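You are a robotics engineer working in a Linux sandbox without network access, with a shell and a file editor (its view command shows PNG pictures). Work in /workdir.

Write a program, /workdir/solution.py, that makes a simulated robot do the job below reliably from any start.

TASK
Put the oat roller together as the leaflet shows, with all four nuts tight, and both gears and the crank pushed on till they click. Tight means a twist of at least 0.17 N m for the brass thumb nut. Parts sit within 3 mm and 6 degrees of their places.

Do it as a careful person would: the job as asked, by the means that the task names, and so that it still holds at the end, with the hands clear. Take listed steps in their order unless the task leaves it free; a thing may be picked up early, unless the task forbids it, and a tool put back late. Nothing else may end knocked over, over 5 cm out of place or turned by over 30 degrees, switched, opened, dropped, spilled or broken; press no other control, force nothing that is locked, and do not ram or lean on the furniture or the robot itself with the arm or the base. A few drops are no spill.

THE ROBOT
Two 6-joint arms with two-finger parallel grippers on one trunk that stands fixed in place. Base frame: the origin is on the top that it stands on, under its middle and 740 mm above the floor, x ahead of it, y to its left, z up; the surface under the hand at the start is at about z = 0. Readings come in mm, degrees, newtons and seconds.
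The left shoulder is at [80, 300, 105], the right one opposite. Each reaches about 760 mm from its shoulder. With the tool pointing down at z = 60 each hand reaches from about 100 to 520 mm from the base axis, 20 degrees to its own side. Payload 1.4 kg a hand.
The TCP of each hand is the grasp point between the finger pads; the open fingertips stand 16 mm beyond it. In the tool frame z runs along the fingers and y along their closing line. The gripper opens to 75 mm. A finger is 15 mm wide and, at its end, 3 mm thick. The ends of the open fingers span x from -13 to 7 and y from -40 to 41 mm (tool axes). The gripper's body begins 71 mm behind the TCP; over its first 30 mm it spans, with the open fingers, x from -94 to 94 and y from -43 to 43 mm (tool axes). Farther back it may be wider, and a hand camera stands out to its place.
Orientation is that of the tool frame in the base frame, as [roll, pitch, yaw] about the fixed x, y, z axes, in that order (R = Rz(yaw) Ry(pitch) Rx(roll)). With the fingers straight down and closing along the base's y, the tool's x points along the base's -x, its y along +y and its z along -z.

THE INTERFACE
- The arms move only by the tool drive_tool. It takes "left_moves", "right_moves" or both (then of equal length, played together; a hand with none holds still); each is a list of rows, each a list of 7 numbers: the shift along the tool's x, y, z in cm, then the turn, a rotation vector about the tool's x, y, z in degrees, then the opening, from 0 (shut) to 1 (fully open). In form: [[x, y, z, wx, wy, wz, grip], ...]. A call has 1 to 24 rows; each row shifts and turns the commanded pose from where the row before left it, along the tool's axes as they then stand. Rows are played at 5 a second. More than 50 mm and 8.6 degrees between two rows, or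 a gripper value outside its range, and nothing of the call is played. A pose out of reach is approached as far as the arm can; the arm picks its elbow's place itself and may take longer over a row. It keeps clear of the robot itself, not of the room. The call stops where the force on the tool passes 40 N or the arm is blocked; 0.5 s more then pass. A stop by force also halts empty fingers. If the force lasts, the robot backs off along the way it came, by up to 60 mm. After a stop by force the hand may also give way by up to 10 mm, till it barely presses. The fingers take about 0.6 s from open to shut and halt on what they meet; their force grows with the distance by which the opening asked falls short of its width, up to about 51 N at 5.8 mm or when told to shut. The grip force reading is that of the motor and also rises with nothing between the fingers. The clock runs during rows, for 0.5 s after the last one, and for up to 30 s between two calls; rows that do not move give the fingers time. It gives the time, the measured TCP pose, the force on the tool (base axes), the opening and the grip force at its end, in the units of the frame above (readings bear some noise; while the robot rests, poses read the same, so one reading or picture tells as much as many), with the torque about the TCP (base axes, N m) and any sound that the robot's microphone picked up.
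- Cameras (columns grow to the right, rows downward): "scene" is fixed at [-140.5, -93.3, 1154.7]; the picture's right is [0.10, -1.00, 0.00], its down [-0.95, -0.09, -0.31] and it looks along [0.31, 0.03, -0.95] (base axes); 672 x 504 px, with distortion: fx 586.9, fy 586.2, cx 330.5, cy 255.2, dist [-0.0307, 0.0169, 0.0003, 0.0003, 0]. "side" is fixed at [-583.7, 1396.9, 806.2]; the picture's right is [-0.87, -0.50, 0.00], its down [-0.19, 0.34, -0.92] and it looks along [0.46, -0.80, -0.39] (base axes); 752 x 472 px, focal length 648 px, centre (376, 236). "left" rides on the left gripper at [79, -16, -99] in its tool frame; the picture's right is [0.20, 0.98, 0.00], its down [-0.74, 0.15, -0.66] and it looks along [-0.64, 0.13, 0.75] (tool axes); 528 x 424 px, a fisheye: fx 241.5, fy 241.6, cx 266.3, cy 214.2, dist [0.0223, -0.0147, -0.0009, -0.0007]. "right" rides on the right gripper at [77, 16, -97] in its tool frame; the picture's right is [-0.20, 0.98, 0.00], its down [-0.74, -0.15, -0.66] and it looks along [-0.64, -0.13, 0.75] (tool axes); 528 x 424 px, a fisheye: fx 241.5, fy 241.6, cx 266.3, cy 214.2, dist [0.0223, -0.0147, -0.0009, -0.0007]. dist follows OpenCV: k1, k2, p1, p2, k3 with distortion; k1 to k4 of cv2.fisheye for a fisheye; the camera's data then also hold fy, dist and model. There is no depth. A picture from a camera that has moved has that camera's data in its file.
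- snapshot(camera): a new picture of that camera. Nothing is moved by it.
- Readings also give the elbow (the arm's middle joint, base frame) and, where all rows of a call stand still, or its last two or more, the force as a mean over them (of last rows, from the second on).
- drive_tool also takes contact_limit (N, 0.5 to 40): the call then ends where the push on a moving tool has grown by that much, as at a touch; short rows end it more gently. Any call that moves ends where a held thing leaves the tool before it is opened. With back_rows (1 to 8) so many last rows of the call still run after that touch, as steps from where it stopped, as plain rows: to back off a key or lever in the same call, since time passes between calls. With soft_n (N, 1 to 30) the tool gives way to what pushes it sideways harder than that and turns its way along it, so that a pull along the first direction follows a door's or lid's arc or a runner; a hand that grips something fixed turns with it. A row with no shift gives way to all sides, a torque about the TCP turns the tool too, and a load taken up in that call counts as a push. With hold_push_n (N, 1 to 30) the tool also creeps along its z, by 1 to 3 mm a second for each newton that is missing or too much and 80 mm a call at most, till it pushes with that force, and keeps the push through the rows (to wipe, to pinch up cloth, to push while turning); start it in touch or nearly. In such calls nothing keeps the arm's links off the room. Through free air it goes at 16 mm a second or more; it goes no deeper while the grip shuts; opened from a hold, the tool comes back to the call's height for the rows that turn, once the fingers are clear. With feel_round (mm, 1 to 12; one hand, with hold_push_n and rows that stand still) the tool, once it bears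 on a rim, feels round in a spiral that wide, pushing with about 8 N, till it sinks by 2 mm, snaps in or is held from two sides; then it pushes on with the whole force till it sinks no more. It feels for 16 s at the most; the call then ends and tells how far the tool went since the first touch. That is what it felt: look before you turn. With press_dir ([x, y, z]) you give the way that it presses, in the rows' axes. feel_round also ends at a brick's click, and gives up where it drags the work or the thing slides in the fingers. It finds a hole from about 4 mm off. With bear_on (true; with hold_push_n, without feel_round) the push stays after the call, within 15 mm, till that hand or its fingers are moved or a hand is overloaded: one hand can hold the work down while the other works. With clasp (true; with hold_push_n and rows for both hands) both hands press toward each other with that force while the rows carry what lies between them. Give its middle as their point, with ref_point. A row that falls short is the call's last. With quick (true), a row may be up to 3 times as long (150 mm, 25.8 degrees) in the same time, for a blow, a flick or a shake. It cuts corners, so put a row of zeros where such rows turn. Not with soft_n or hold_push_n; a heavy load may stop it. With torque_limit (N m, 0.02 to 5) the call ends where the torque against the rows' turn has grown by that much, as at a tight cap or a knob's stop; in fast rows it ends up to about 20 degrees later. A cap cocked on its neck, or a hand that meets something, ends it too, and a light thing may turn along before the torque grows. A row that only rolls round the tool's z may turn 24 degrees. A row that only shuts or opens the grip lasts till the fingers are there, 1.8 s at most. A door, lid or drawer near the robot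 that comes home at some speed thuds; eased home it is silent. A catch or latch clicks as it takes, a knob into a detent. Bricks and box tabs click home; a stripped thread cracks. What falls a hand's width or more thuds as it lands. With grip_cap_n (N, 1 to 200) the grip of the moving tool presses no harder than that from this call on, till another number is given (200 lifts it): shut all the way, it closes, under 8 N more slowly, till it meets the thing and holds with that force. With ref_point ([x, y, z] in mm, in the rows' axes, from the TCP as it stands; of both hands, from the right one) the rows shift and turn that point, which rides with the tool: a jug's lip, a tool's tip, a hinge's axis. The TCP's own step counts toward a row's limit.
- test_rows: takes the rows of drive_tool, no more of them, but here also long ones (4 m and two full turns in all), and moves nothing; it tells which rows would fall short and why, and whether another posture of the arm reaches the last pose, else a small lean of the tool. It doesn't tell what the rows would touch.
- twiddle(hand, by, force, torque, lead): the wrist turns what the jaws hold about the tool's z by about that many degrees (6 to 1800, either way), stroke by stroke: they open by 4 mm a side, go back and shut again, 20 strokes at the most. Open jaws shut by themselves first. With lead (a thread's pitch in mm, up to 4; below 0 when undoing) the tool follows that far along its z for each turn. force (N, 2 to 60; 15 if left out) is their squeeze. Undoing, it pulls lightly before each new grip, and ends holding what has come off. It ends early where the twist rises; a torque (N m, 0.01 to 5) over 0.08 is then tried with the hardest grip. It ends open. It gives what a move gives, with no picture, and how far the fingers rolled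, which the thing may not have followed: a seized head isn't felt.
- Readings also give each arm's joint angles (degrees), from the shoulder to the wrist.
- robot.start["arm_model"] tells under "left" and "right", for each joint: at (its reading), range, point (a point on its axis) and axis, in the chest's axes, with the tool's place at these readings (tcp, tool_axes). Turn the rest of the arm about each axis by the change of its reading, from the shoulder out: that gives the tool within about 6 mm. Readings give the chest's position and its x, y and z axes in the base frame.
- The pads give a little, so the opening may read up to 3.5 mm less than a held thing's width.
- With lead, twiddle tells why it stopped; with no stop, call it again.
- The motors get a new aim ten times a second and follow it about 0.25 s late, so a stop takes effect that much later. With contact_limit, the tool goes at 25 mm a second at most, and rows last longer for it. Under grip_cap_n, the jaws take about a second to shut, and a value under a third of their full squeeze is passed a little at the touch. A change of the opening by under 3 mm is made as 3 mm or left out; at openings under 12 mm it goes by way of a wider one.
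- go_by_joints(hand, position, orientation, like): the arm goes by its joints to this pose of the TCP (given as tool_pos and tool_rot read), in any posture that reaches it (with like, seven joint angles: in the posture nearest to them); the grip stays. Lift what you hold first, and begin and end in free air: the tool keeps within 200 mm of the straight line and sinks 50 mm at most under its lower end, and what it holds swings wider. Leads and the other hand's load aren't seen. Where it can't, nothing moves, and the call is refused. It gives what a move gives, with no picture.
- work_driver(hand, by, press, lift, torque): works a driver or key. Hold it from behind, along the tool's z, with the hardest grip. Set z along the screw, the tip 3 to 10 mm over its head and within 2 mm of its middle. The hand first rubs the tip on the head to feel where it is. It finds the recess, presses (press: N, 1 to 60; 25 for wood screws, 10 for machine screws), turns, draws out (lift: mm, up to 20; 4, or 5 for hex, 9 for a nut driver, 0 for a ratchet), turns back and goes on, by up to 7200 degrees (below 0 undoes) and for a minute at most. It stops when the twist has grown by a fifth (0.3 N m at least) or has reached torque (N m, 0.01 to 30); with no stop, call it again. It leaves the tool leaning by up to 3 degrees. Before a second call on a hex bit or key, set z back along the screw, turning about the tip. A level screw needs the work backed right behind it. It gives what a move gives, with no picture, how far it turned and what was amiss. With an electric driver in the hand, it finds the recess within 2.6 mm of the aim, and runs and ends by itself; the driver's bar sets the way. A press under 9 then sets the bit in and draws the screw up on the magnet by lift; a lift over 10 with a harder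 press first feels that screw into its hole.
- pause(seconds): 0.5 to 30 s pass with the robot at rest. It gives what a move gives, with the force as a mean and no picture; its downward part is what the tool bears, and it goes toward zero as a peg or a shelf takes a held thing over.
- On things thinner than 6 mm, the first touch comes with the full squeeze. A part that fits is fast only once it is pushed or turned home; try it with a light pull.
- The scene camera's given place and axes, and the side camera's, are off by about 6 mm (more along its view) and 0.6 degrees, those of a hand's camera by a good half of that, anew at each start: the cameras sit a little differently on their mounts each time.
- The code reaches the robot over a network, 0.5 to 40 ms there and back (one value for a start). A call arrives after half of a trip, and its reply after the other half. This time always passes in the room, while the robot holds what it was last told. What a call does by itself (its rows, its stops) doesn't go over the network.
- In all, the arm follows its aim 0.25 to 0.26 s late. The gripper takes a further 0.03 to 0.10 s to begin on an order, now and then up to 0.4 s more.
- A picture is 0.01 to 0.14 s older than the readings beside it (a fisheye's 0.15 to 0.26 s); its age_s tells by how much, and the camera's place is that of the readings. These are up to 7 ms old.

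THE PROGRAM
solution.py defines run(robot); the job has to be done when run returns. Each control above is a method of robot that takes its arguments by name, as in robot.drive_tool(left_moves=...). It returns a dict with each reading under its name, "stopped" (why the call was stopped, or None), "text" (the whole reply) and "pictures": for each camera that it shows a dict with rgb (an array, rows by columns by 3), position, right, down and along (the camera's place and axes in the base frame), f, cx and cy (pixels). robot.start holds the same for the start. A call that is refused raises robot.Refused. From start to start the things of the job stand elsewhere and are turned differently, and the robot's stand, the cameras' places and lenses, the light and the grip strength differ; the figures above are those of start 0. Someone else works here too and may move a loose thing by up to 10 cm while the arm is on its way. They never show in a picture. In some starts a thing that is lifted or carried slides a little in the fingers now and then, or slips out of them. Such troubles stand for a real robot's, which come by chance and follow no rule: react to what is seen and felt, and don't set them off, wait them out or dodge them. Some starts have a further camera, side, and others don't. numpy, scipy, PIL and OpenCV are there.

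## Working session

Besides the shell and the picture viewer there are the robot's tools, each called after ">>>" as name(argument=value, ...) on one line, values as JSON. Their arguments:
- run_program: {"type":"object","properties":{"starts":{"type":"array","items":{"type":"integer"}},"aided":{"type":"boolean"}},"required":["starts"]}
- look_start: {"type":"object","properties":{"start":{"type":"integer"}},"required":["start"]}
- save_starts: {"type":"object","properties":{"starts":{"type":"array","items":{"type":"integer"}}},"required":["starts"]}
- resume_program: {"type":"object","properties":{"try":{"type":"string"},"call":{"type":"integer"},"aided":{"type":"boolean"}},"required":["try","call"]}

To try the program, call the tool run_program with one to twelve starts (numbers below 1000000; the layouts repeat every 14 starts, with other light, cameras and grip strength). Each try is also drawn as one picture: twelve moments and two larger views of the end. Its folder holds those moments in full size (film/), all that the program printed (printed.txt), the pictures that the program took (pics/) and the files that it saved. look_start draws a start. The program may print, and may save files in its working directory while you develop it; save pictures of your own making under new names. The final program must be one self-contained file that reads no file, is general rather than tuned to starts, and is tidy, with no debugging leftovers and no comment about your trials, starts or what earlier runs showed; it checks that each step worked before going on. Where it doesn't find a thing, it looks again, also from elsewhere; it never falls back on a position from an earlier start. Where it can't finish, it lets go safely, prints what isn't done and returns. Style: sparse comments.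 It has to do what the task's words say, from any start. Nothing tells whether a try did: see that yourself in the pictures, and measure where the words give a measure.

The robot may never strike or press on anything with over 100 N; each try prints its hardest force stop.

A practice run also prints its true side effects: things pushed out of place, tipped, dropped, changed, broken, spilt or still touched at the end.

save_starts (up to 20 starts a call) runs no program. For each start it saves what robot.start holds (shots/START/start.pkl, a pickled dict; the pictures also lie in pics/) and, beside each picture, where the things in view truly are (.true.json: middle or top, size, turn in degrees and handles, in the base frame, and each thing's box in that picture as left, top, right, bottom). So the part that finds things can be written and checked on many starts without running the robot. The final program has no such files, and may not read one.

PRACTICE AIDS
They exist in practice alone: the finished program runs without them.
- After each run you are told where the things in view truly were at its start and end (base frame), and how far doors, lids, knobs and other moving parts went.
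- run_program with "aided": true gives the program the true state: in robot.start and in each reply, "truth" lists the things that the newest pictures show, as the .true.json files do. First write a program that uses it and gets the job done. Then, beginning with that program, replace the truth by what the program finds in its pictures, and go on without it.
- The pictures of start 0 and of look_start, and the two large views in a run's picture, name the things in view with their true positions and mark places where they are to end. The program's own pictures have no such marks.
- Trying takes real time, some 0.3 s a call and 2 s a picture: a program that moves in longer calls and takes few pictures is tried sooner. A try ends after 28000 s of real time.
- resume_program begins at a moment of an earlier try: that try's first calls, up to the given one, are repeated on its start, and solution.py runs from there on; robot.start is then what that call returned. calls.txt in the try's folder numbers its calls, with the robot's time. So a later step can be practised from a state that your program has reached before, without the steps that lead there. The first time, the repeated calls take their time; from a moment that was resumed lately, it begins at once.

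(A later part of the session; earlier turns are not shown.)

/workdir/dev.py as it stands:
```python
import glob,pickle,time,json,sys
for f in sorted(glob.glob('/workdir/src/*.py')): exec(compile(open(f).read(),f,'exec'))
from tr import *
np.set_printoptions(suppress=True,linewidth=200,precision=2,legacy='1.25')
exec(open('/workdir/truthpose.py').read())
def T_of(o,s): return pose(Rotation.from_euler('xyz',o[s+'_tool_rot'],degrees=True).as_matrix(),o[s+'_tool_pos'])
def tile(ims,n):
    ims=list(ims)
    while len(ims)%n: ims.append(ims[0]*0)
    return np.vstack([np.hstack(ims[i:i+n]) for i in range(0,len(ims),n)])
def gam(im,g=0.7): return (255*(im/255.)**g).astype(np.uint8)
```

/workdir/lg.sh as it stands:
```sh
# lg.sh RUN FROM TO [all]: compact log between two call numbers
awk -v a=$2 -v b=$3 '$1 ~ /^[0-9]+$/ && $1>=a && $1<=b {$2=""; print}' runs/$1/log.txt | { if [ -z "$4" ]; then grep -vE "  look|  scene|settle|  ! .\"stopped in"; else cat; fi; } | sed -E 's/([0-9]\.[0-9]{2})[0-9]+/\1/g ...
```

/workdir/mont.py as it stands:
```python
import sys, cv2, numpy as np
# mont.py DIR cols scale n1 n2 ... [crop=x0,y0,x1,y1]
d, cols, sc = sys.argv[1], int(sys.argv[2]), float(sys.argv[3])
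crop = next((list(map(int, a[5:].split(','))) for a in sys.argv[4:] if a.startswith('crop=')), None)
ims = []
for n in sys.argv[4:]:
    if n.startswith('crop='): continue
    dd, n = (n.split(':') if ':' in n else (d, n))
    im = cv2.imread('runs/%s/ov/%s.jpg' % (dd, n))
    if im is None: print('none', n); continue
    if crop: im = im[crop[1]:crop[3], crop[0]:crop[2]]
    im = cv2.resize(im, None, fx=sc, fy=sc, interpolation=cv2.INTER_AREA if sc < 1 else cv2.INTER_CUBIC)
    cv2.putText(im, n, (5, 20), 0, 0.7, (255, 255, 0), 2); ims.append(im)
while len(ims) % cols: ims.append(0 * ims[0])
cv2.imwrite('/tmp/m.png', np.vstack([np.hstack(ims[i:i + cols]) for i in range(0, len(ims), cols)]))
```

View /tmp/m.png

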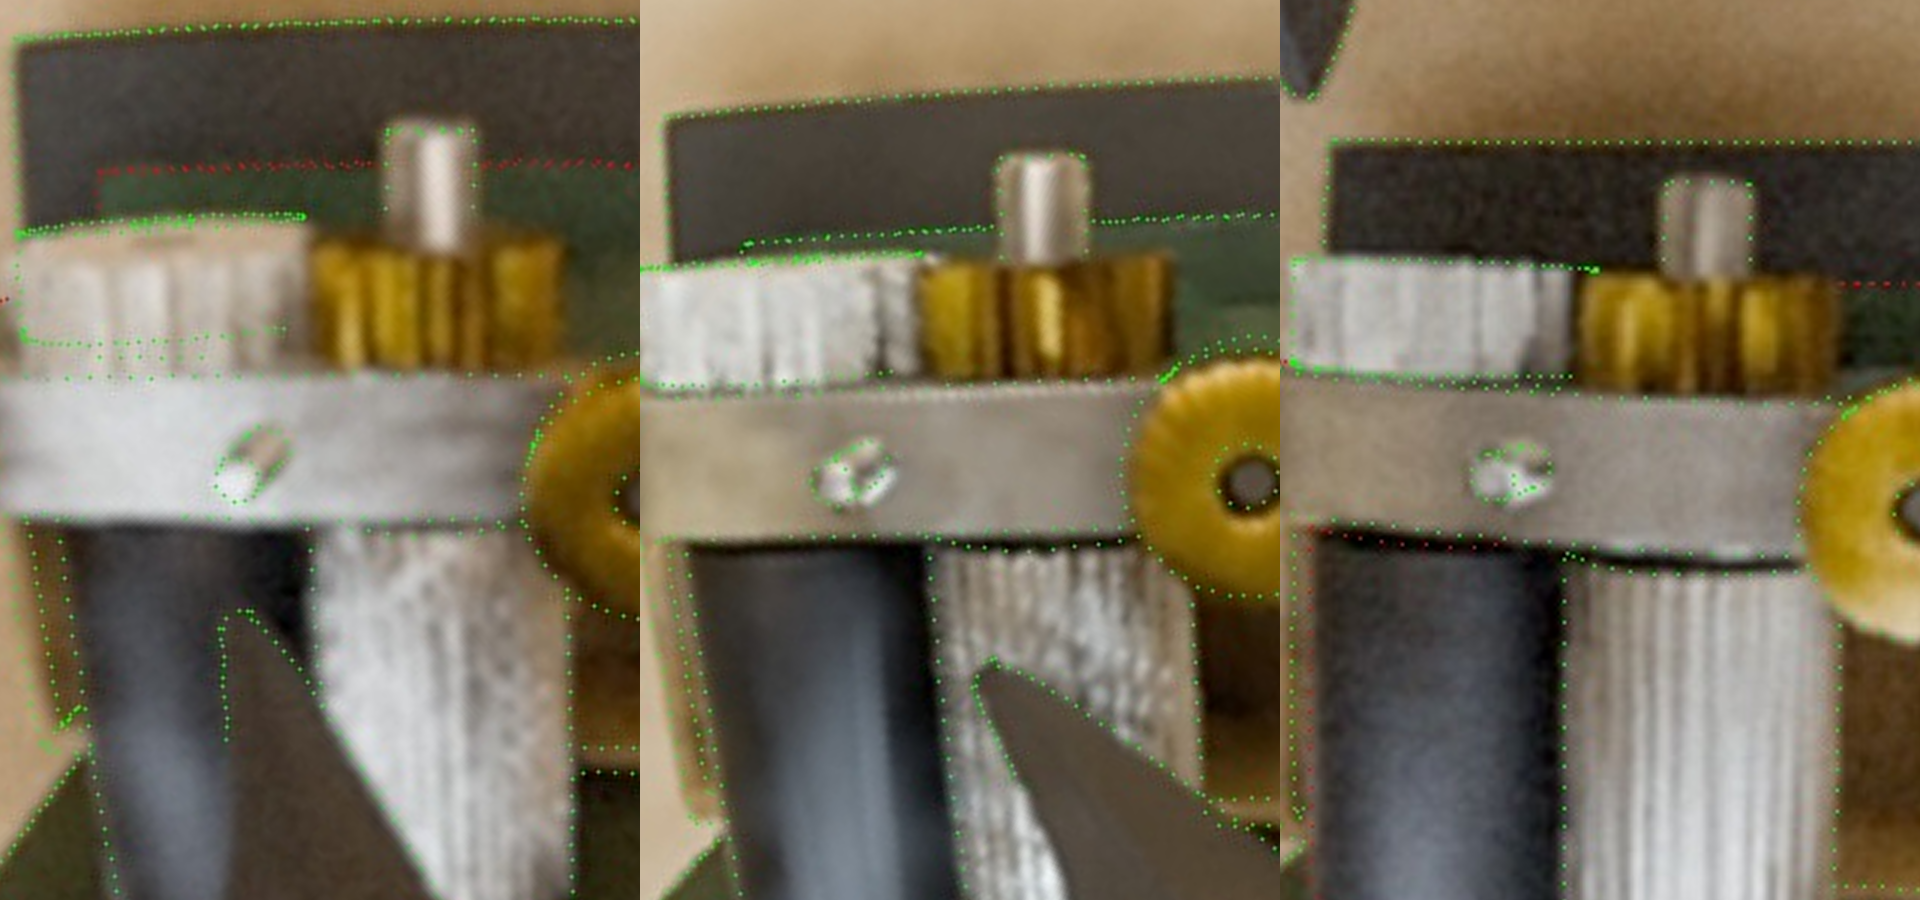

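```bash
cd /workdir; cat src/g_plan.py; grep -n "meet the other" runs/025_start65/log.txt | head -3 | cut -c1-600
```

```text
# ---------------------------------------------------------------- keeping clear

def beads(a, b, radius, count):
    return np.c_[np.linspace(a, b, count), np.full(count, radius)]


LINK_BALLS = ((1, beads((0, 0, 130), (0, 0, 225), 38, 3)), (2, beads((0, 0, 0), (-50, 0, 10), 52, 2)),
              (2, beads((-60, 0, 50), (-60, 0, 245), 38, 6)), (3, beads((0, 0, 0), (0, 0, 74), 42, 3)),
              (3, beads((-55, 0, 74), (-55, 0, 74), 42, 1)))
FIXED_BALLS = np.vstack([beads((0, 0, 5), (0, 0, 25), 48, 2), beads((0, 0, 65), (0, 0, 65), 38, 1),
                         beads((0, 0, 75), (-165, 0, 600), 28, 22), beads((-70, 0, 560), (-110, 0, 780), 80, 4)]
                        + [beads((60, y, 10), (75, y, 110), 52, 4) for y in (-300, 300)])
PARKED = (-28, 70, 84, 90, 0)
FOOT_PLATES = np.array([(x, s * y, 4) for s in (-1, 1) for x in range(22, 103, 8) for y in range(200, 401, 8)], float)


def arm_balls(arm, q, hand=True):
    """Centres (..., n, 3) and radii (n) of the spheres round an arm and what it holds."""
    F = arm.links(q, False)
    sets = [(F[k], balls) for k, balls in LINK_BALLS]
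    if hand:
        tool = F[5] @ shift(*TCP_FROM_WRIST)
        sets.append((tool, hand_shape(5 * int(np.ceil(arm.grip / 5)), arm.chain.sign).balls))
        sets += [(tool @ t.rel, t.shape.balls) for t in arm.world.things if t.parent is arm]
    return np.concatenate([apply(T, b[:, :3]) for T, b in sets], -2), np.concatenate([b[:, 3] for _, b in sets])


def hand_room(shape, T, P):
    """The least room (mm) between the hand at T and the table or some points; its body counts as nearer than its fingers."""
    P, heights = apply(inv(T), P), apply(T, shape.hull)[:, 2] - 4 * (shape.hull[:, 2] < -20)
    return (shape.depth(P[shape.near(P, 14)]) - 4 * (np.arange(len(shape.solids)) >= 6)).min(initial=min(heights.min(), 12))


class Room:
    """Everything that one arm must keep clear of. `extra` holds (shape, pose) pairs that are not there yet."""

    def __init__(self, arm, skip=(), extra=(), alone=False, slack=0.0):
        self.arm, self.slack, world = arm, slack, arm.world
        solids = [(t.shape, t.pose) for t in world.things if t not in skip and not t.lost and t.parent is not arm]
        P = np.vstack([FOOT_PLATES] + [apply(T, shape.skin[0]) for shape, T in solids + list(extra)])
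        P = P[P[:, 2] > 2]
        self.points = P[np.argsort(P[:, 1])]
        self.columns, self.tree = self.points.T.copy(), cKDTree(self.points, balanced_tree=False)
        others = [] if alone else [np.column_stack(arm_balls(h, h.q)) for h in world.hands if h is not arm]
        self.balls = np.vstack([FIXED_BALLS] + [b + [0, 0, 0, 12] for b in others])
        self.wall = next((inv(t.pose)[0] for t in world.of('leaflet') if not t.lost), np.zeros(4))

    def wall_gaps(self, P):
        """How far points are from the wall behind the leaflet, and from what stands out of it higher up."""
        return np.interp(P[..., 2], (200, 340), (218, 150)) - P @ self.wall[:3] - self.wall[3]

    def ball_gaps(self, q):
        return self.gaps_round(*arm_balls(self.arm, q))

    def gaps_round(self, C, r):
        d = np.minimum(C[..., 2], self.wall_gaps(C))
        for group, reach in ((r > 25, 75), (r <= 25, 45)):
            d[..., group] = np.minimum(d[..., group], self.tree.query(C[..., group, :], distance_upper_bound=reach)[0])
        flat = C.reshape(-1, 3)
        near = self.balls[cKDTree(flat, balanced_tree=False).query(self.balls[:, :3], distance_upper_bound=160)[0] < self.balls[:, 3] + r.max() + 20]
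        if len(near):
            d = np.minimum(d, (cdist(flat, near[:, :3]) - near[:, 3]).min(1).reshape(d.shape))
        for k in range(4):
            d[..., 13:] = np.minimum(d[..., 13:], np.linalg.norm(C[..., 13:, :] - C[..., k, None, :], axis=-1) - r[k] - 8)
        return np.minimum(d - r, 20)

    def hand_gap(self, T, opening):
        shape = hand_shape(round(opening), self.arm.chain.sign)
        corners = apply(T, shape.hull)
        low, high = corners.min(0) - 14, corners.max(0) + 14
        x, _, z = strip = self.columns[:, slice(*np.searchsorted(self.columns[1], (low[1], high[1])))]
        return min(hand_room(shape, T, strip.T[(x > low[0]) & (x < high[0]) & (z > low[2])]), self.wall_gaps(corners).min())

    def crowding(self, poses, opening):
        """A cost for passing through these tool poses; infinite if something is in the way."""
        room, least = 12.0, 1 - self.slack
        for T in poses:
            room = min(room, self.hand_gap(T, opening))
            if room < least:
                return np.inf
        C, r = arm_balls(self.arm, self.arm.joints_for(poses, False)[0], False)
        room, covers = min(room, self.gaps_round(C, r).min()), hand_shape(round(opening), self.arm.chain.sign).balls
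        for T, links in zip(poses, C):
            balls = np.vstack([self.balls, np.c_[links[:4], r[:4]]])
            room = min(room, (cdist(balls[:, :3], apply(T, covers[:, :3])) - balls[:, 3:] - covers[:, 3]).min())
        return 4 / (max(room, 1) + 1) - 0.3 + max(1 - room, 0) if room >= least else np.inf

    def best(self, paths, costs, opening, patience=60):
        """Of some paths (n, k, 4, 4) of the tool, the cheapest one that can be followed: (cost, index)."""
        costs = costs + strain(self.arm, paths, self.slack).max(1)
        found = (np.inf, None)
        for i in np.argsort(costs)[:patience]:
            if costs[i] >= found[0] - 0.1:
                break
            cost = costs[i] + self.crowding(paths[i], opening)
            if cost < found[0]:
                found = (cost, i)
        return found

    def raised(self, q, lift, pull):
        """The posture q with the wrist lifted and drawn toward a middle distance."""
        foot = self.arm.chain.foot
        w = self.arm.chain.frames(q)[3][:3, 3] - foot
        r = w[0] * np.cos(np.radians(q[0])) + w[1] * np.sin(np.radians(self.arm.chain.sign * q[0])) - 20
        w = np.array([max(r + pull * (210 - r), 40), w[2] + lift])
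        d, fore = np.clip(np.linalg.norm(w), 150, 505), np.hypot(*FORE)
        elbow = np.arccos((d * d - UPPER ** 2 - fore ** 2) / (2 * UPPER * fore))
        shoulder = np.degrees(np.arctan2(*w) - np.arctan2(fore * np.sin(elbow), UPPER + fore * np.cos(elbow)))
        elbow = np.degrees(elbow) + STRAIGHT
        return np.clip([q[0], shoulder, elbow, q[1:4].sum() - shoulder - elbow, q[4], q[5]], Q_LOW + 4, Q_HIGH - 4)

    def route(self, a, b):
        """Joint waypoints from a to b that keep clear, or None."""
        ends = self.ball_gaps(np.array([a, b]))
        places = arm_balls(self.arm, np.array([a, b]))[0]

        def shortfall(Q, margin):
            C, r = arm_balls(self.arm, Q)
            need = [gaps - 2 + 0.2 * np.maximum(np.linalg.norm(C - c, axis=-1) - 45, 0) for gaps, c in zip(ends, places)]
            return np.max(np.minimum(np.minimum(*need), margin) - self.gaps_round(C, r))

        def clear(p, q, margin):
            key = frozenset((p.tobytes(), q.tobytes())), margin
            if key not in tried:
                Q = np.linspace(p, q, int(span(p, q) / 14) + 2)
                tried[key] = all(shortfall(part, margin) <= 0 for part in (Q[2::5], Q) if len(part))
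            return tried[key]

        def span(p, q):
            return np.abs(p - q) @ [6.5, 6, 5, 3.5, 2.5, 1.8]

        def length(way):
            return sum(map(span, way, way[1:]))

        def exits(q, margin):
            T = self.arm.chain.forward(q)
            asides = [T @ shift(z=-50)] + [moved(T, rz(a)[:3, :3] @ (45, 0, 15)) for a in range(0, 360, 45)]
            steps = [[q, p] for p, room in zip(*self.arm.chain.inverse(np.array(asides))) if room > 2]
            found = []
            for way in [[q]] + steps:
                if len(found) < 10 and clear(q, way[-1], margin):
                    lifted = [self.raised(way[-1], lift, pull) for lift in (40, 90, 150, 230) for pull in (0, 0.35, 1)]
                    found += [way] + [way + [p] for p in lifted if clear(way[-1], p, margin)]
            folded = (way + [np.r_[way[-1][0], PARKED]] for way in found)
            return found + list(islice((way for way in folded if clear(*way[-2:], margin)), 1))

        def explore(trees, margin, count):
            for k in range(count):
                own, other = trees[k % 2], trees[1 - k % 2]
                way, size = own[-1 - int(rng.random() ** 2 * len(own))], rng.random() ** 2
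                q = way[-1] + size * (rng.random(6) * (other[0][0] - way[-1]) + rng.normal(size=6) * [20, 8, 8, 30, 30, 30])
                q = self.raised(q, size * rng.uniform(0, 150), size * rng.random())
                if clear(way[-1], q, margin):
                    own.append(way + [q])
                    for mate in sorted(other, key=lambda w: span(w[-1], q))[:2]:
                        if clear(q, mate[-1], margin):
                            return (way + [q] + mate[::-1])[::1 - 2 * (k % 2)]
            return None

        def shortened(way, margin):
            if len(way) < 3:
                return way
            reach = next(k for k in range(len(way) - 1, 0, -1) if k == 1 or clear(way[0], way[k], margin))
            return way[:1] + shortened(way[reach:], margin)

        tried, rng = {}, self.arm.world.rng
        for margin, count in ((16, 250), (6, 1500)):
            if clear(a, b, margin):
                return np.array([a, b])
            trees = exits(a, margin), exits(b, margin)
            ways = sorted((p + q[::-1] for p, q in product(*trees)), key=length)
            if all(trees):
                ways = ways[:60] + ways[60::3] + [trees[0][-1] + trees[1][-1][::-1]]
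                way = next((way for way in ways if all(clear(p, q, margin) for p, q in zip(way, way[1:]))), None)
                way = way or explore(trees, margin, count)
                if way:
                    return np.array(shortened(way, margin))
        return None


def strain(arm, poses, slack=0.0):
    """A cost for tool poses near the joints' limits; infinite beyond them."""
    margin = arm.joints_for(poses, False)[1]
    return np.where(margin > 3 - slack, 8 / np.maximum(margin, 2.5), np.inf)


# ---------------------------------------------------------------- ways to hold things

class Grip:
    def __init__(self, tool, centre, width, cost):
        self.tool, self.centre, self.width, self.cost = tool, np.array(centre, float), width, cost

    def opening(self, spare):
        return max(self.width + 2 * spare, 13)


def grips(centre, closing, width, leans, depth, cost=0.0, flips=(0, 180)):
    """Grips from above (along the thing's -z), the contact `depth` beyond the TCP."""
    anchor = pose(np.array([np.cross(closing, (0, 0, -1)), closing, (0, 0, -1)]).T, centre)
    return [Grip(anchor @ rz(flip) @ ry(lean) @ shift(z=-depth), centre, width, cost + (lean / 55) ** 2)
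            for flip in flips for lean in leans]


@lru_cache(None)
def grips_of(kind):
    X, Y, leans = (1, 0, 0), (0, 1, 0), (-55, -47, -40, -30, -15, 0, 15, 30, 45)
    out = []
    if kind == 'frame':
        for y, z in ((-38, 68), (-26, 66), (0, 71), (26, 66), (38, 68)):
            out += grips((0, y, z), X, 15.8, leans, 7.5, abs(y) / 30)
    elif kind == 'box':
        out = grips((0, -70.5, 22), X, 18.8, leans, 7) + grips((0, -74.5, 23), X, 18.8, leans, 9, 0.5)
        for a in (-1, 1):
            out += grips((a * 26.8, 0, 35.5), X, 4.4, leans, 11.5, 0.6)
            for x, flip in ((-1.8, 0), (1.8, 180)):
                out += grips((x, a * 56.2, 36.5), Y, 4.4, (-20,), 12, 1.0, (flip,))
    elif kind in ROLLERS:
        for x, (depth, cost) in product((-8, 0, 8), ((8, 0), (12.5, 0.6))):
            out += grips((x, 0, 0), Y, 31, leans, depth, cost + abs(x) / 30)
        out += grips((0, 0, 12), X, 60, (-15, 0, 15), 12, 0.8) + grips((0, 0, 13.5), X, 60, (-45, -38, -28, 28), 13.5, 1.0)
    elif kind == 'bar':
        for az in range(0, 180, 15):
            out += grips((0, 0, 16.5), rz(az)[:3, 0], 4.8, (-15, 0, 15), 11.8, 0, (0,))
            out += grips((0, 0, 18), rz(az)[:3, 0], 4.8, (-45, -38, -28, 28), 13, 0.2, (0,))
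    elif kind == 'nut':
        out = grips((0, 0, 9.5), X, 23.5, leans[3:-1], 10, 0, (0,)) + grips((0, 0, 11), X, 23.5, leans, 13, 0.3, (0,))
    elif kind in ROUND:
        width = 35 if kind == 'white gear' else 27.5
        out = grips((0, 0, 7.5), X, width, leans[3:-1], 12, 0, (0,)) + grips((0, 0, 9), X, width, leans, 13.5, 0.3, (0,))
    elif kind == 'crank':
        lying = [grips((14, -z, 0), X, 6, leans, 10, z / 50) for z in (24, 32)] + [grips((40, -55, 0), Y, 22, leans, 9, 1)]
        for g, side in product(sum(lying, []), (90, -90)):
            turned = rx(90) if side > 0 else rx(90) @ ry(180) @ shift(-2 * g.centre[0])
            out.append(Grip(turned @ g.tool, apply(turned, g.centre), g.width, g.cost))
    elif kind == 'hopper':
        for k in (-20, 0, 20):
            out += grips((k, 44.5, 71.5), Y, 3, leans, 11.5, abs(k) / 30) + grips((52.5, k, 71.5), X, 3, leans, 11.5, 0.2 + abs(k) / 30)
    elif kind == 'lid':
        for az in range(0, 180, 15):
            out += grips((0, 0, 24), rz(az)[:3, 0], 25, leans, 8, 0, (0,))
    elif kind == 'base':
        for at, az in product(STUDS, range(0, 360, 30)):
            out += grips((*at, 100), rz(az)[:3, 0], 5.8, (-60, -45, -30, -15, 0), 2, 0, (0,))
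    own = shape_of(kind).skin[0]

    def clear(grip, opening, margin):
        return hand_shape(round(opening)).clears(apply(inv(grip.tool), own), margin)

    return [g for g in out if clear(g, g.width + 1.6, 0.1) and (clear(g, g.opening(6), 1) or clear(g, g.opening(3), 1))]


def grips_for(thing):
    """The grips that can be taken on a thing as it lies."""
    return [g for g in grips_of(thing.kind) if (thing.pose @ symmetries(thing.kind) @ g.tool)[:, 2, 2].min() < -0.25]


@lru_cache(None)
def symmetries(kind):
    if kind in ROLLERS:
        return rx(np.arange(0, 360, 10.0))
    return rz(np.arange(0, 360, 15.0 if kind in ROUND else 180.0 if kind in ('bar', 'hopper', 'lid') else 360.0))
609:714 2908    ! ['left hand out of reach, approached as far as the arm can: row 17 (row 17: the arm would meet the other arm; short by 5.0 mm and 0.0 degrees)']
611:715 2909    ! ['left hand out of reach, approached as far as the arm can: row 2 (row 2: the arm would meet the other arm; short by 7.0 mm and 0.0 degrees)']
618:722 2931    ! ['left hand out of reach, approached as far as the arm can: row 14 (row 14: the arm would meet the other arm; short by 6.0 mm and 0.0 degrees)']
```

```bash
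cd /workdir; W=170 sh lg.sh 025_start45 334 505 | grep -vE "stroke|tighten|more" | head -70; grep -n "TROUBLE" runs/025_start*/log.txt | cut -c1-140 | awk '!s[$1 $4 $5 $6 $7 $8]++' | grep -v start44 | head -30
```

```text
334  TRUTH differs ['lid [ 600. -564.]', 'brass gear [ 102. -506.]', 'white gear [ 424. -619.]', 'crank [ 318. -769.]', 'nut [ 151. -253.]']
334  FETCH bar [2.0, 2.0, 2.2] [0.7, 0.8, 0.8]
334  PICK bar right [123. 121. 0.] tool z [ 0.41 0.23 -0.88] x [-0.77 -0.43 -0.47] centre [ 0. 0. 18.] cost 0.46 2.0 6
344  closed 4.6 for 4.8 rel [-0.1 0.2 0. -0.3 -0.3 0.1]
346  in hand [ 0.2 0.1 0. -0.2 0.2 0.1] 0.92 F [ 0.34 -0.88 -1.28] [0.01 0. 0.04]
346  CARRY bar 0.4 tool z [ 0.21 0.42 -0.88]
348  in hand [ 0.1 0.5 0.4 -0.2 0.2 -0.2] 0.94 F [-1.97 -1.05 -1.42] [-0.03 0. -0.03]
350  in hand [ 0.1 0.4 0.4 -0.2 0.2 -0.1] 0.89 F [-1.07 -0.46 -1.11] [-0.03 -0.02 0. ]
357  bite [0. 0.] left 18.1 of 22.0 F [3.18 2.29 1.37] [0. 0.03 0. ] off [-0. -0.1 0.3 -0.1 0.6 18.1] None
358  slide 0 F [-1.8 -1.5 -1. ] [ 0.03 -0.01 0.04] off [-0.3 0. 0.4 -0.3 -0.8 9.5]  CONTACT
360  slide 1 F [ 0.2 -0.8 0.8] [ 0.03 0.05 -0.05] off [-0.3 0.3 -0. -0.8 -0.2 9.6]  CONTACT
363  in hand [ 0.7 0.7 1.4 -0.4 0.3 0.3] 0.91 F [ 2.71 -1.52 9.41] [0.05 0.12 0. ]
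363  slide 2 F [ 2.71 -1.52 9.41] [0.05 0.12 0. ] off [-0.5 0.7 1. -0.8 0.1 9.6]  CONTACT
365  slide 3 F [ 1.31 -0.73 9.81] [-0.02 0.15 0.02] off [-0.4 0.6 0.1 -0.6 0.5 8.3] None
367  slide 4 F [ 0.83 -0.73 10.48] [-0.02 0.17 0.02] off [-0.4 -0. -0.1 -0.8 0.1 8.4] None
370  in hand [ 1.3 0.5 2.5 -0.3 0.4 0.5] 0.90 F [-1.99 -2.7 5.64] [ 0.06 0.11 -0.01]
370  slide 5 F [-1.99 -2.7 5.64] [ 0.06 0.11 -0.01] off [-0.1 0.3 1.1 -0.8 -1.4 9.5] None
372  slide 6 F [-0.12 -0.52 10.68] [0.03 0.13 0. ] off [-0.5 0.5 0.1 -1. 0.7 9. ] None
375  inspect [0.69 0.65 0.65 0.65]
375  MISFIT bar 0.66 [6. 1.8 4.5 5.6] [-1.8 -4.1 -3.3 -1.8 0.4 6. ]
377  inspect [0.84 0.82 0.84 0.86]
377  MISFIT bar 0.86 [6. 0.9 5.5 5.6] [-2.9 -4.6 -1. -0.8 0.5 6. ]
377  MISFIT bar 0.86 [6. 0.9 5.5 5.6] [-2.9 -4.6 -1. -0.8 0.5 6. ]
377  MISFIT bar 0.86 [6. 0.9 5.5 5.6] [-2.9 -4.6 -1. -0.8 0.5 6. ]
377  POISE right 1.46 [ 0.3 0.27 -0.91] [ 0. -0. 1.]
381  push 5 F 11.6 [-1.95 -1.61 11.63] [-0.03 0.06 -0.02] off [-1.56 -0.02 4.67] 0.3 False
382  push 10 F 15.2 [-2.1 -1.78 15.2 ] [-0.02 0.03 -0.03] off [-1.52 -0.86 3.48] 0.3 False
385  inspect [0.78 0.9 0.74 0.72]
385  MISFIT bar 0.90 [7.2 0.6 9.5 9.5] [-3.4 -8.9 -0.6 -0.2 -0.6 7.2]
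387  inspect [0.84 0.81 0.89 0.89]
387  MISFIT bar 0.89 [7.2 1.3 2. 2. ] [-1.3 1.5 -0.1 -1.3 0.1 7.2]
387  MISFIT bar 0.89 [7.2 0.6 9.5 9.5] [-3.4 -8.9 -0.6 -0.2 -0.6 7.2]
387  MISFIT bar 0.89 [7.2 0.6 9.5 9.5] [-3.4 -8.9 -0.6 -0.2 -0.6 7.2]
387  POISE right 1.71 [ 0.4 0.08 -0.91] [ 0. -0. 1.]
391  push 5 F 12.4 [-2.59 -1.97 12.4 ] [0.01 0.02 0. ] off [-0.24 -1.35 5.33] 0.6 False
392  push 15 F 20.3 [-0.43 -0.16 20.31] [0. 0.09 0.03] off [-1.22 -2.07 3.71] 0.2 False
395  inspect [0.96 0.92 0.94 0.94]
395  MISFIT bar 0.93 [0.8 0.4 0.1 0.6] [ 0.1 0. -0.6 -0.3 -0.2 0.8]
395  MISFIT bar 0.93 [0.8 0.4 0.1 0.6] [ 0.1 0. -0.6 -0.3 -0.2 0.8]
395  MISFIT bar 0.93 [0.8 0.4 0.1 0.6] [ 0.1 0. -0.6 -0.3 -0.2 0.8]
396  TRUTH base [382. -82.] -162 bar[-116.1 -117.9 11. ]-119 bar[-39.2 -0.9 113. ]-180
396  STEP OK bar clock 708.5
397  TRUTH differs ['lid [ 600. -564.]', 'brass gear [ 102. -506.]', 'white gear [ 424. -619.]', 'crank [ 318. -769.]', 'nut [ 151. -253.]']
397  FETCH bar [2.2, 2.5] [0.7, 0.7, 0.8]
397  PICK bar left [449. 75. 0.] tool z [ 0.46 -0.09 -0.88] x [-0.87 0.17 -0.47] centre [ 0. 0. 18.] cost 0.46 2.17 6
409  closed 4.6 for 4.8 rel [-0.1 0.1 0. 0.6 -0. 0.1]
411  in hand [ 0.5 0.1 -0.7 0.2 -0.1 -0.4] 0.70 F [ 1.72 -0.91 -1.05] [-0.01 -0.02 0.02]
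411  CARRY bar 0.6 tool z [ 0.14 -0.45 -0.88]
413  in hand [ 0.2 -1.3 -0.5 -0. -0. 0.1] 0.69 F [-2.22 2.85 -2.02] [-0.01 0.04 -0.01]
415  in hand [-0. -1.4 -0.4 -0.1 -0.1 0.2] 0.73 F [ 3.22 -2.99 1.63] [ 0.03 -0.02 0. ]
422  bite [0. 0.] left 17.3 of 22.0 F [ 3.89 -5.34 2.97] [0.04 0.03 0.01] off [ 0.4 -0. -0.2 0.6 1.3 17.3] None
423  slide 0 F [ 3.06 -2.99 3.28] [0.09 0.07 0.01] off [ 0.1 -0.2 -0.3 -0.1 1.1 5.6] None
426  inspect [0.88 0.83 0.85 0.83]
426  MISFIT bar 0.85 [5.9 0.6 1.4 1.5] [-0.6 -1.3 -0.4 -0.6 -0. 5.9]
429  inspect [0.9 0.9 0.9 0.87]
429  MISFIT bar 0.90 [5.4 1. 3.4 3.4] [ 1.1 -3.3 0. -0.4 0.9 5.4]
429  MISFIT bar 0.90 [5.4 1. 3.4 3.4] [ 1.1 -3.3 0. -0.4 0.9 5.4]
429  MISFIT bar 0.90 [5.4 1. 3.4 3.4] [ 1.1 -3.3 0. -0.4 0.9 5.4]
429  POISE right 1.28 [ 0.16 0.14 -0.98] [0. 0. 1.]
433  push 5 F 14.5 [ 0.27 -2.22 14.54] [-0.02 0.06 0. ] off [-0.39 -0.27 4.44] 0.4 False
434  push 10 F 15.7 [-0.86 -2.32 15.74] [-0.01 -0.01 0.03] off [-0.34 -0.71 3.97] 0.2 False
437  inspect [0.97 0.94 0.93 0.95]
437  MISFIT bar 0.93 [6. 0.4 0.3 0.3] [-0.2 0.2 -0.1 -0.3 0.3 6. ]
439  inspect [0.74 0.87 0.88 0.89]
439  MISFIT bar 0.88 [6.7 0.7 2.8 2.8] [-0.1 -2.8 -0.1 -0.3 0.6 6.7]
439  MISFIT bar 0.88 [6. 0.4 0.3 0.3] [-0.2 0.2 -0.1 -0.3 0.3 6. ]
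439  MISFIT bar 0.88 [6. 0.4 0.3 0.3] [-0.2 0.2 -0.1 -0.3 0.3 6. ]
439  POISE right 1.39 [ 0.16 0.14 -0.98] [0. 0. 1.]
443  push 5 F 18.3 [ 1.16 -0.82 18.32] [-0.11 0.13 0.01] off [-0.02 -0.12 4.36] 0.2 False
444  push 15 F 20.3 [-0.43 -1.92 20.32] [0.02 0.1 0.01] off [-0.31 -1. 3.84] 0.3 False
runs/025_start45/log.txt:110:127 400 TROUBLE Trouble('the base is not where it was') 
runs/025_start45/log.txt:456:476 1481 TROUBLE Trouble('the bar does not sit right') 
runs/025_start65/log.txt:610:714 2908 TROUBLE Trouble('the left arm was stopped on its way: out of reach') 
runs/025_start65/log.txt:619:722 2931 TROUBLE Trouble('the left arm was stopped on its way: out of reach') 
runs/025_start65/log.txt:628:730 2954 TROUBLE Trouble('the left arm was stopped on its way: out of reach') 
runs/025_start65/log.txt:637:738 2981 TROUBLE Trouble('the left arm was stopped on its way: out of reach') 
runs/025_start65/log.txt:646:746 3003 TROUBLE Trouble('the left arm was stopped on its way: out of reach') 
runs/025_start65/log.txt:655:754 3028 TROUBLE Trouble('the left arm was stopped on its way: out of reach') 
runs/025_start65/log.txt:701:792 3192 TROUBLE Trouble('the left arm was stopped on its way: out of reach') 
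runs/025_start65/log.txt:710:796 3200 TROUBLE Trouble('the left arm was stopped on its way: out of reach') 
runs/025_start65/log.txt:719:800 3209 TROUBLE Trouble('the left arm was stopped on its way: out of reach') 
runs/025_start65/log.txt:728:804 3219 TROUBLE Trouble('the left arm was stopped on its way: out of reach') 
runs/025_start65/log.txt:737:808 3229 TROUBLE Trouble('the left arm was stopped on its way: out of reach') 
runs/025_start65/log.txt:746:812 3240 TROUBLE Trouble('the left arm was stopped on its way: out of reach') 
runs/025_start69/log.txt:22:20 122 TROUBLE Trouble('the box is not where it was') 
runs/025_start69/log.txt:36:30 144 TROUBLE Trouble('the box is not where it was') 
runs/025_start69/log.txt:225:242 738 TROUBLE Trouble('the fluted roller slipped out of the fingers') 
runs/025_start69/log.txt:594:628 2649 TROUBLE Trouble('a pose is out of reach') 
```

```bash
cd /workdir; W=170 sh lg.sh 025_start45 444 505 | grep -vE "stroke|tighten|more|inspect" | uniq | head -50;  python3 mont.py 025_start45 3 0.6 426 429 437 439 449 459
```

```text
444  push 15 F 20.3 [-0.43 -1.92 20.32] [0.02 0.1 0.01] off [-0.31 -1. 3.84] 0.3 False
447  MISFIT bar 0.94 [6.6 1.4 1.2 1.4] [-1.2 -0.2 -0.7 -0.6 1.2 6.6]
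449  MISFIT bar 0.93 [5.9 0.9 0.1 0.1] [-0.1 0. 0. -0.8 0.5 5.9]
449  MISFIT bar 0.93 [6.6 1.4 1.2 1.4] [-1.2 -0.2 -0.7 -0.6 1.2 6.6]
449  POISE right 1.42 [ 0.2 0.04 -0.98] [0. 0. 1.]
453  push 5 F 16.8 [ 0.28 -0.32 16.84] [-0.09 0.11 0.01] off [-0.57 -1.25 4.28] 0.5 False
454  push 20 F 23.3 [ 0.17 -1.87 23.26] [0.07 0.12 0.01] off [-1.58 -1.7 1.75] 0.4 False
457  MISFIT bar 0.95 [6.4 1.1 1. 1.2] [-1. 0. -0.6 -0.4 1.1 6.4]
459  MISFIT bar 0.94 [6.7 1.4 0.8 0.8] [-0.4 0.7 0. -1.1 0.8 6.7]
459  MISFIT bar 0.94 [6.4 1.1 1. 1.2] [-1. 0. -0.6 -0.4 1.1 6.4]
459  POISE right 1.42 [ 0.2 0.04 -0.98] [-0. 0. 1.]
463  push 5 F 15.5 [-0.03 -0.79 15.47] [-0.06 0.04 0.02] off [-1.81 -1.48 4.04] 0.5 False
464  push 25 F 24.3 [ 0.28 -0.82 24.34] [0.06 0.04 0. ] off [-3.49 -2.42 0.83] 0.6 False
467  MISFIT bar 0.96 [6.7 1.1 0.4 0.4] [-0.4 0. -0.2 -0.6 1. 6.7]
469  MISFIT bar 0.94 [6.7 1.5 1.1 1.1] [-0.4 1. 0.2 -1.2 0.8 6.7]
469  MISFIT bar 0.94 [6.7 1.1 0.4 0.4] [-0.4 0. -0.2 -0.6 1. 6.7]
469  POISE right 1.42 [ 0.16 0.14 -0.98] [-0. 0. 1.]
473  push 5 F 15.8 [ 1.27 -0.06 15.8 ] [-0.1 0.07 -0.01] off [-0.96 -2.02 4.87] 0.3 False
474  push 30 F 26.0 [ 1.02 0.15 26.05] [ 0.05 0.07 -0.01] off [-3.2 -2.61 -1.16] 0.7 False
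476  TROUBLE Trouble('the bar does not sit right')
479  MISFIT bar 0.86 [5.6 0.7 0.6 0.6] [-0.5 -0.3 0. -0.4 0.6 5.6]
481  MISFIT bar 0.80 [6.3 1.3 1. 1.1] [-0.1 1. 0.4 -1. 0.9 6.3]
481  MISFIT bar 0.80 [5.6 0.7 0.6 0.6] [-0.5 -0.3 0. -0.4 0.6 5.6]
481  POISE right 1.31 [ 0.16 0.14 -0.98] [-0. 0. 1.]
485  push 5 F 16.7 [ 1.06 -2.49 16.72] [-0.1 0.01 -0.01] off [-0.96 -0.27 4.39] 0.5 False
486  push 10 F 17.6 [-0.94 -3.18 17.59] [-0.02 -0.03 0. ] off [-1.08 -0.61 3.88] 0.3 False
489  MISFIT bar 0.91 [6. 0.5 0.5 0.5] [-0.5 0.2 0.1 -0.2 0.4 6. ]
491  MISFIT bar 0.77 [5.6 0.8 3.1 3.2] [ 1.4 -2.8 0.6 -0. 0.8 5.6]
491  MISFIT bar 0.77 [6. 0.5 0.5 0.5] [-0.5 0.2 0.1 -0.2 0.4 6. ]
491  POISE right 1.39 [ 0.16 0.14 -0.98] [-0. 0. 1.]
495  push 5 F 16.4 [ 1.33 -1.22 16.41] [-0.07 0.1 0.02] off [-1.06 -1.33 4.81] 0.4 False
496  push 15 F 11.7 [ 0.18 -0.23 11.7 ] [-0.04 0.09 0.02] off [-2.51 -3.21 -0.99] 0.9 False
499  MISFIT bar 0.94 [1. 1.3 1. 1. ] [-0.9 -0.4 0. -0.7 1.1 1. ]
500  TRUTH base [382. -82.] -161 bar[ 38.9 -0.7 113. ]-180 bar[-39.8 1. 113. ]179
500  STEP OK bar clock 896.7
500  CHECKPOINT nut call 500
501  TRUTH differs ['lid [ 600. -564.]', 'brass gear [ 102. -506.]', 'white gear [ 424. -619.]', 'crank [ 318. -769.]', 'nut [ 151. -253.]']
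501  FETCH nut [1.4, 1.4, 1.5] [0.7, 0.8, 0.8]
501  PICK nut right [172. 48. 0.] tool z [ 0.13 0.22 -0.97] x [-0.48 -0.84 -0.26] centre [ 0. 0. 11.] cost 0.37 1.37 6
```

View /tmp/m.png

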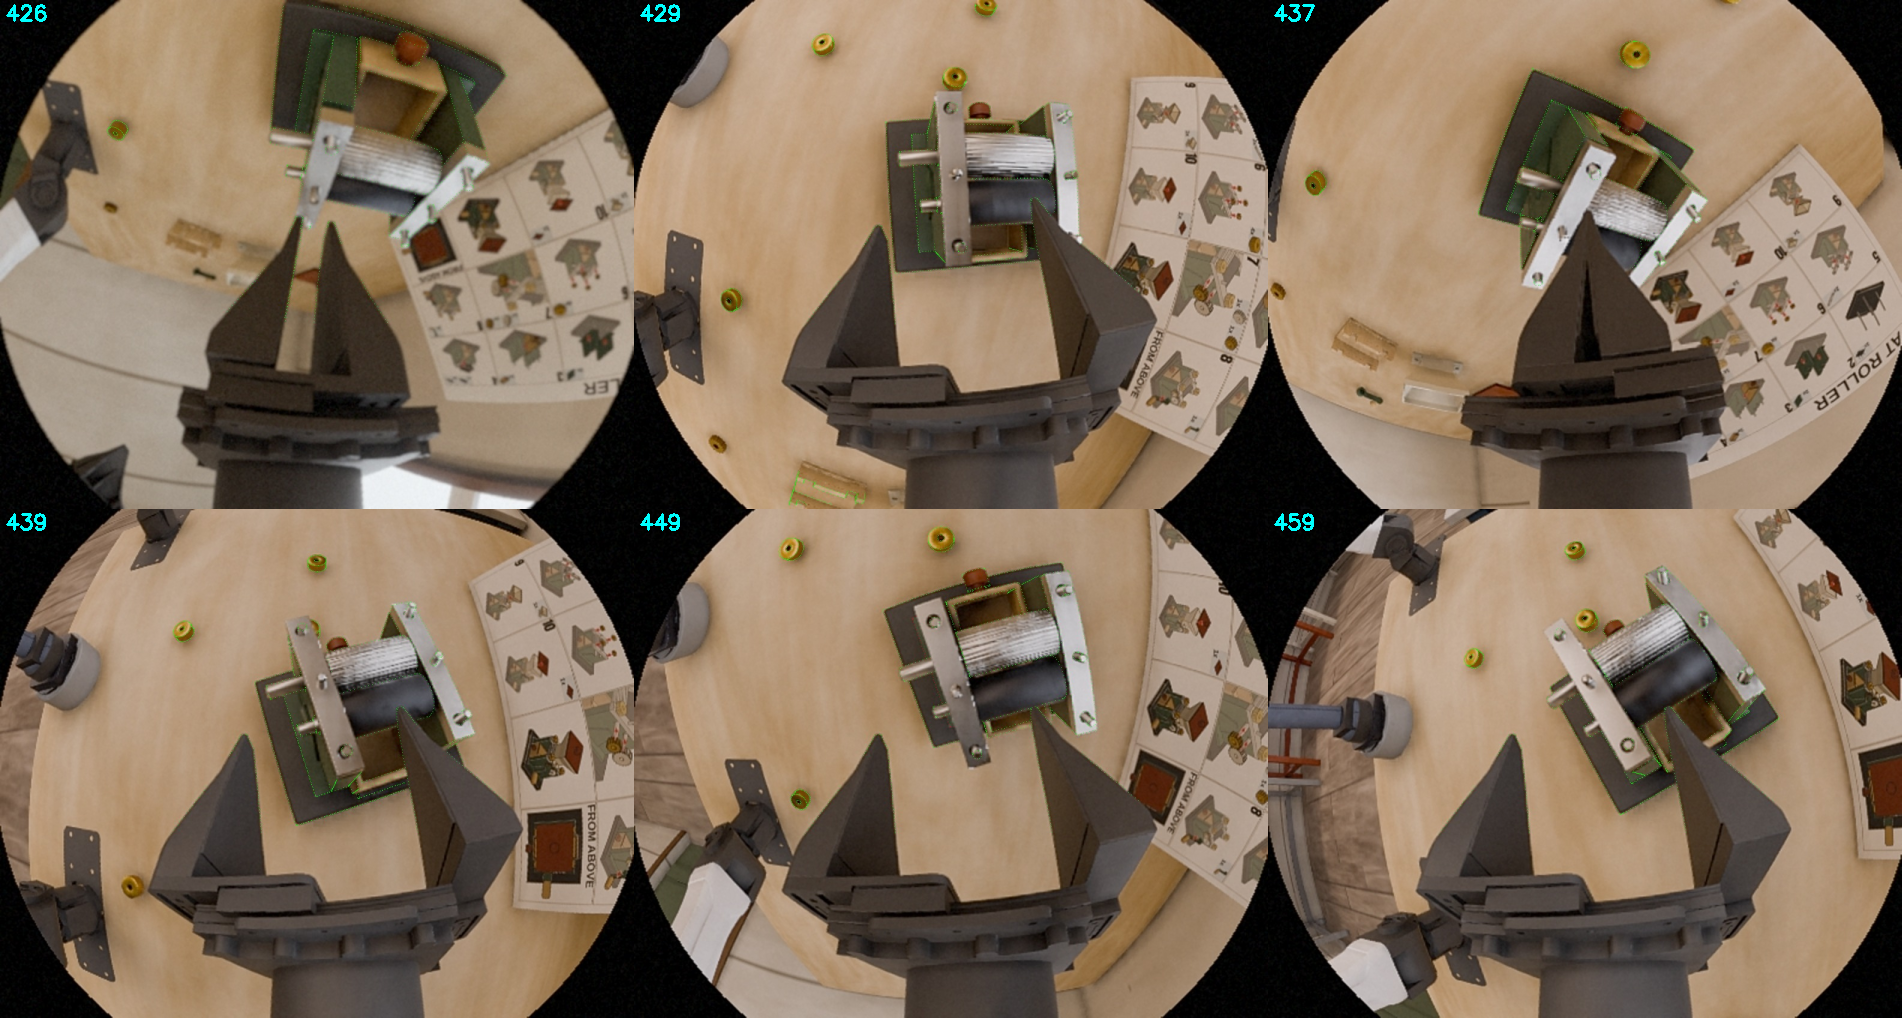

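```bash
cd /workdir; cat mock.py | head -150; cat runs/025_start65/pics/6*_right.json | head -0; ls runs/025_start65/pics | sed -n '1,400p' | tr '\n' ' ' | cut -c1-200
```

```text
# kinematic stand-in for the robot: no pictures, perfect tracking; for debugging the planner
exec(open('dev.py').read())
import os
exec(open('plot.py').read())
LAY=pickle.load(open('layouts.pkl','rb'))
class Mock:
    class Refused(Exception): pass
    def __init__(s,st):
        s.start=st; s.T={k:T_of(st,k) for k in('left','right')}; s.g={k:75. for k in s.T}; s.job=None; s.rows=0; s.width=0
    def reply(s):
        r={'text':'heard: snap','stopped':None,'pictures':{}}
        for k,T in s.T.items():
            r.update({k+'_tool_pos':T[:3,3].copy(),k+'_tool_rot':Rotation.from_matrix(T[:3,:3]).as_euler('xyz',degrees=True),k+'_opening':s.g[k],k+'_finger_force':0,k+'_force':[0,0,0],k+'_wrist_torque':[0,0,0.4]})
        return r
    def drive_tool(s,**kw):
        for k in s.T:
            for r in kw.get(k+'_moves',[]):
                m=3 if kw.get('quick') else 1; assert np.linalg.norm(r[:3])<=5*m and np.linalg.norm(r[3:6])<=8.6*m
                s.T[k]=nudge(s.T[k],np.r_[np.radians(r[3:6]),np.array(r[:3])*10]); s.g[k]=r[6]*75; s.rows+=1
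                if r[6]==0: s.g[k]=s.width
        return s.reply()
def fake_look(self,view=None,skip=None):
    Counter.pics+=1; self.view=None
    for t in self.world.things:
        t.match=0.9
        if t.kind in('bar','box') and t.seat and t.parent is not self: t.rel=t.seat.goal
def fake_inspect(self,arm,thing):
    fake_look(arm); thing.match=0.9
    if thing.kind in CLICKING[:2] or getattr(thing,'shoved',0): thing.rel=thing.seat.goal
    elif thing.kind=='crank': thing.rel=moved(thing.rel,thing.seat.goal[:3,3]-thing.rel[:3,3])
_shove=Hands.shove
def shove(self,thing,*a):
    thing.shoved=1; return _shove(self,thing,*a)
Job.inspect=fake_inspect; Hands.shove=shove
Arm.look=fake_look; Arm.picture=lambda s:None; Arm.note=lambda *a:None
View=lambda p:None
STIFFNESS=STIFFNESS*1e4
_grasp=Hands.grasp
def grasp(self,thing,way):
    self.robot.robot.width=way.grip.width; return _grasp(self,thing,way)
Hands.grasp=grasp
_screw=Job.screw
def screw(self,*a):
    self.robot.robot.width=23; return _screw(self,*a)
Job.screw=screw
def review(self):
    Counter.pics+=1
    for t in self.world.things: t.lost=False
Scout.review=review
QUIET=('settle','closed','in hand','bite','down','slide','push','on','tighten','  more','MISFIT','stroke','lift','hauled','after','over','pressed','drawn')
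def log(*a):
    if a[0] not in QUIET: print('%d %.1f'%(Counter.n,time.time()-T0),*a,flush=True)
def show_truth(*a): pass
def mock_job(i,seed=0):
    robot=Counter(Mock(start(i))); job=Job(robot); rng=np.random.default_rng(seed); L=list(LAY[i])
    if sum(k=='nut' for k,T in L)<4: L.append(('nut',shift(150,230)))
    for k,T in L:
        t=[t for t in job.world.of(k) if t.lost][0]; job.world.put_on_table(t,T,2,2)
    if seed:
        for a in job.arms: a.error[a.ZERO]=rng.normal(size=6)*[1,1,1,3,3,3]; a.error[a.STAND]=rng.normal(size=6)*spread((0.8,0.8,0.01),(8,8,4))
    def survey():
        for arm in job.arms: arm.follow([np.r_[arm.q[0], PARKED[:4], arm.q[5]], np.r_[-45, PARKED]], 42)
        corners = [apply(t.pose, t.shape.hull) for t in job.world.things] + [FOOT_PLATES, [(-48, 0, 0)]]
        job.table = ConvexHull(np.vstack(corners)[:, :2]).equations
    job.survey=survey
    return job
if __name__=='__main__':
    i=int(sys.argv[1]); job=mock_job(i,int(sys.argv[2]) if len(sys.argv)>2 else 0); B=job.base.pose
    _bb=job.bring_base
    def bb():
        _bb(); cv2.imwrite('/tmp/mock/%d.png'%i,draw_layout([(t.kind,t.pose) for t in job.world.things],str(i),[B]))
    job.bring_base=bb
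    try: job.assemble(); print('DONE',end=' ')
    except Trouble as e: print('FAILED',e,end=' ')
    print('pics',Counter.pics,'rows',job.robot.robot.rows,'calls',Counter.n,'cpu',round(time.time()-T0))
000_left.json 000_left.png 000_right.json 000_right.png 000_scene.json 000_scene.png 000_side.json 000_side.png 004_scene.json 004_scene.png 007_left.json 007_left.png 009_left.json 009_left.png 013_r
```

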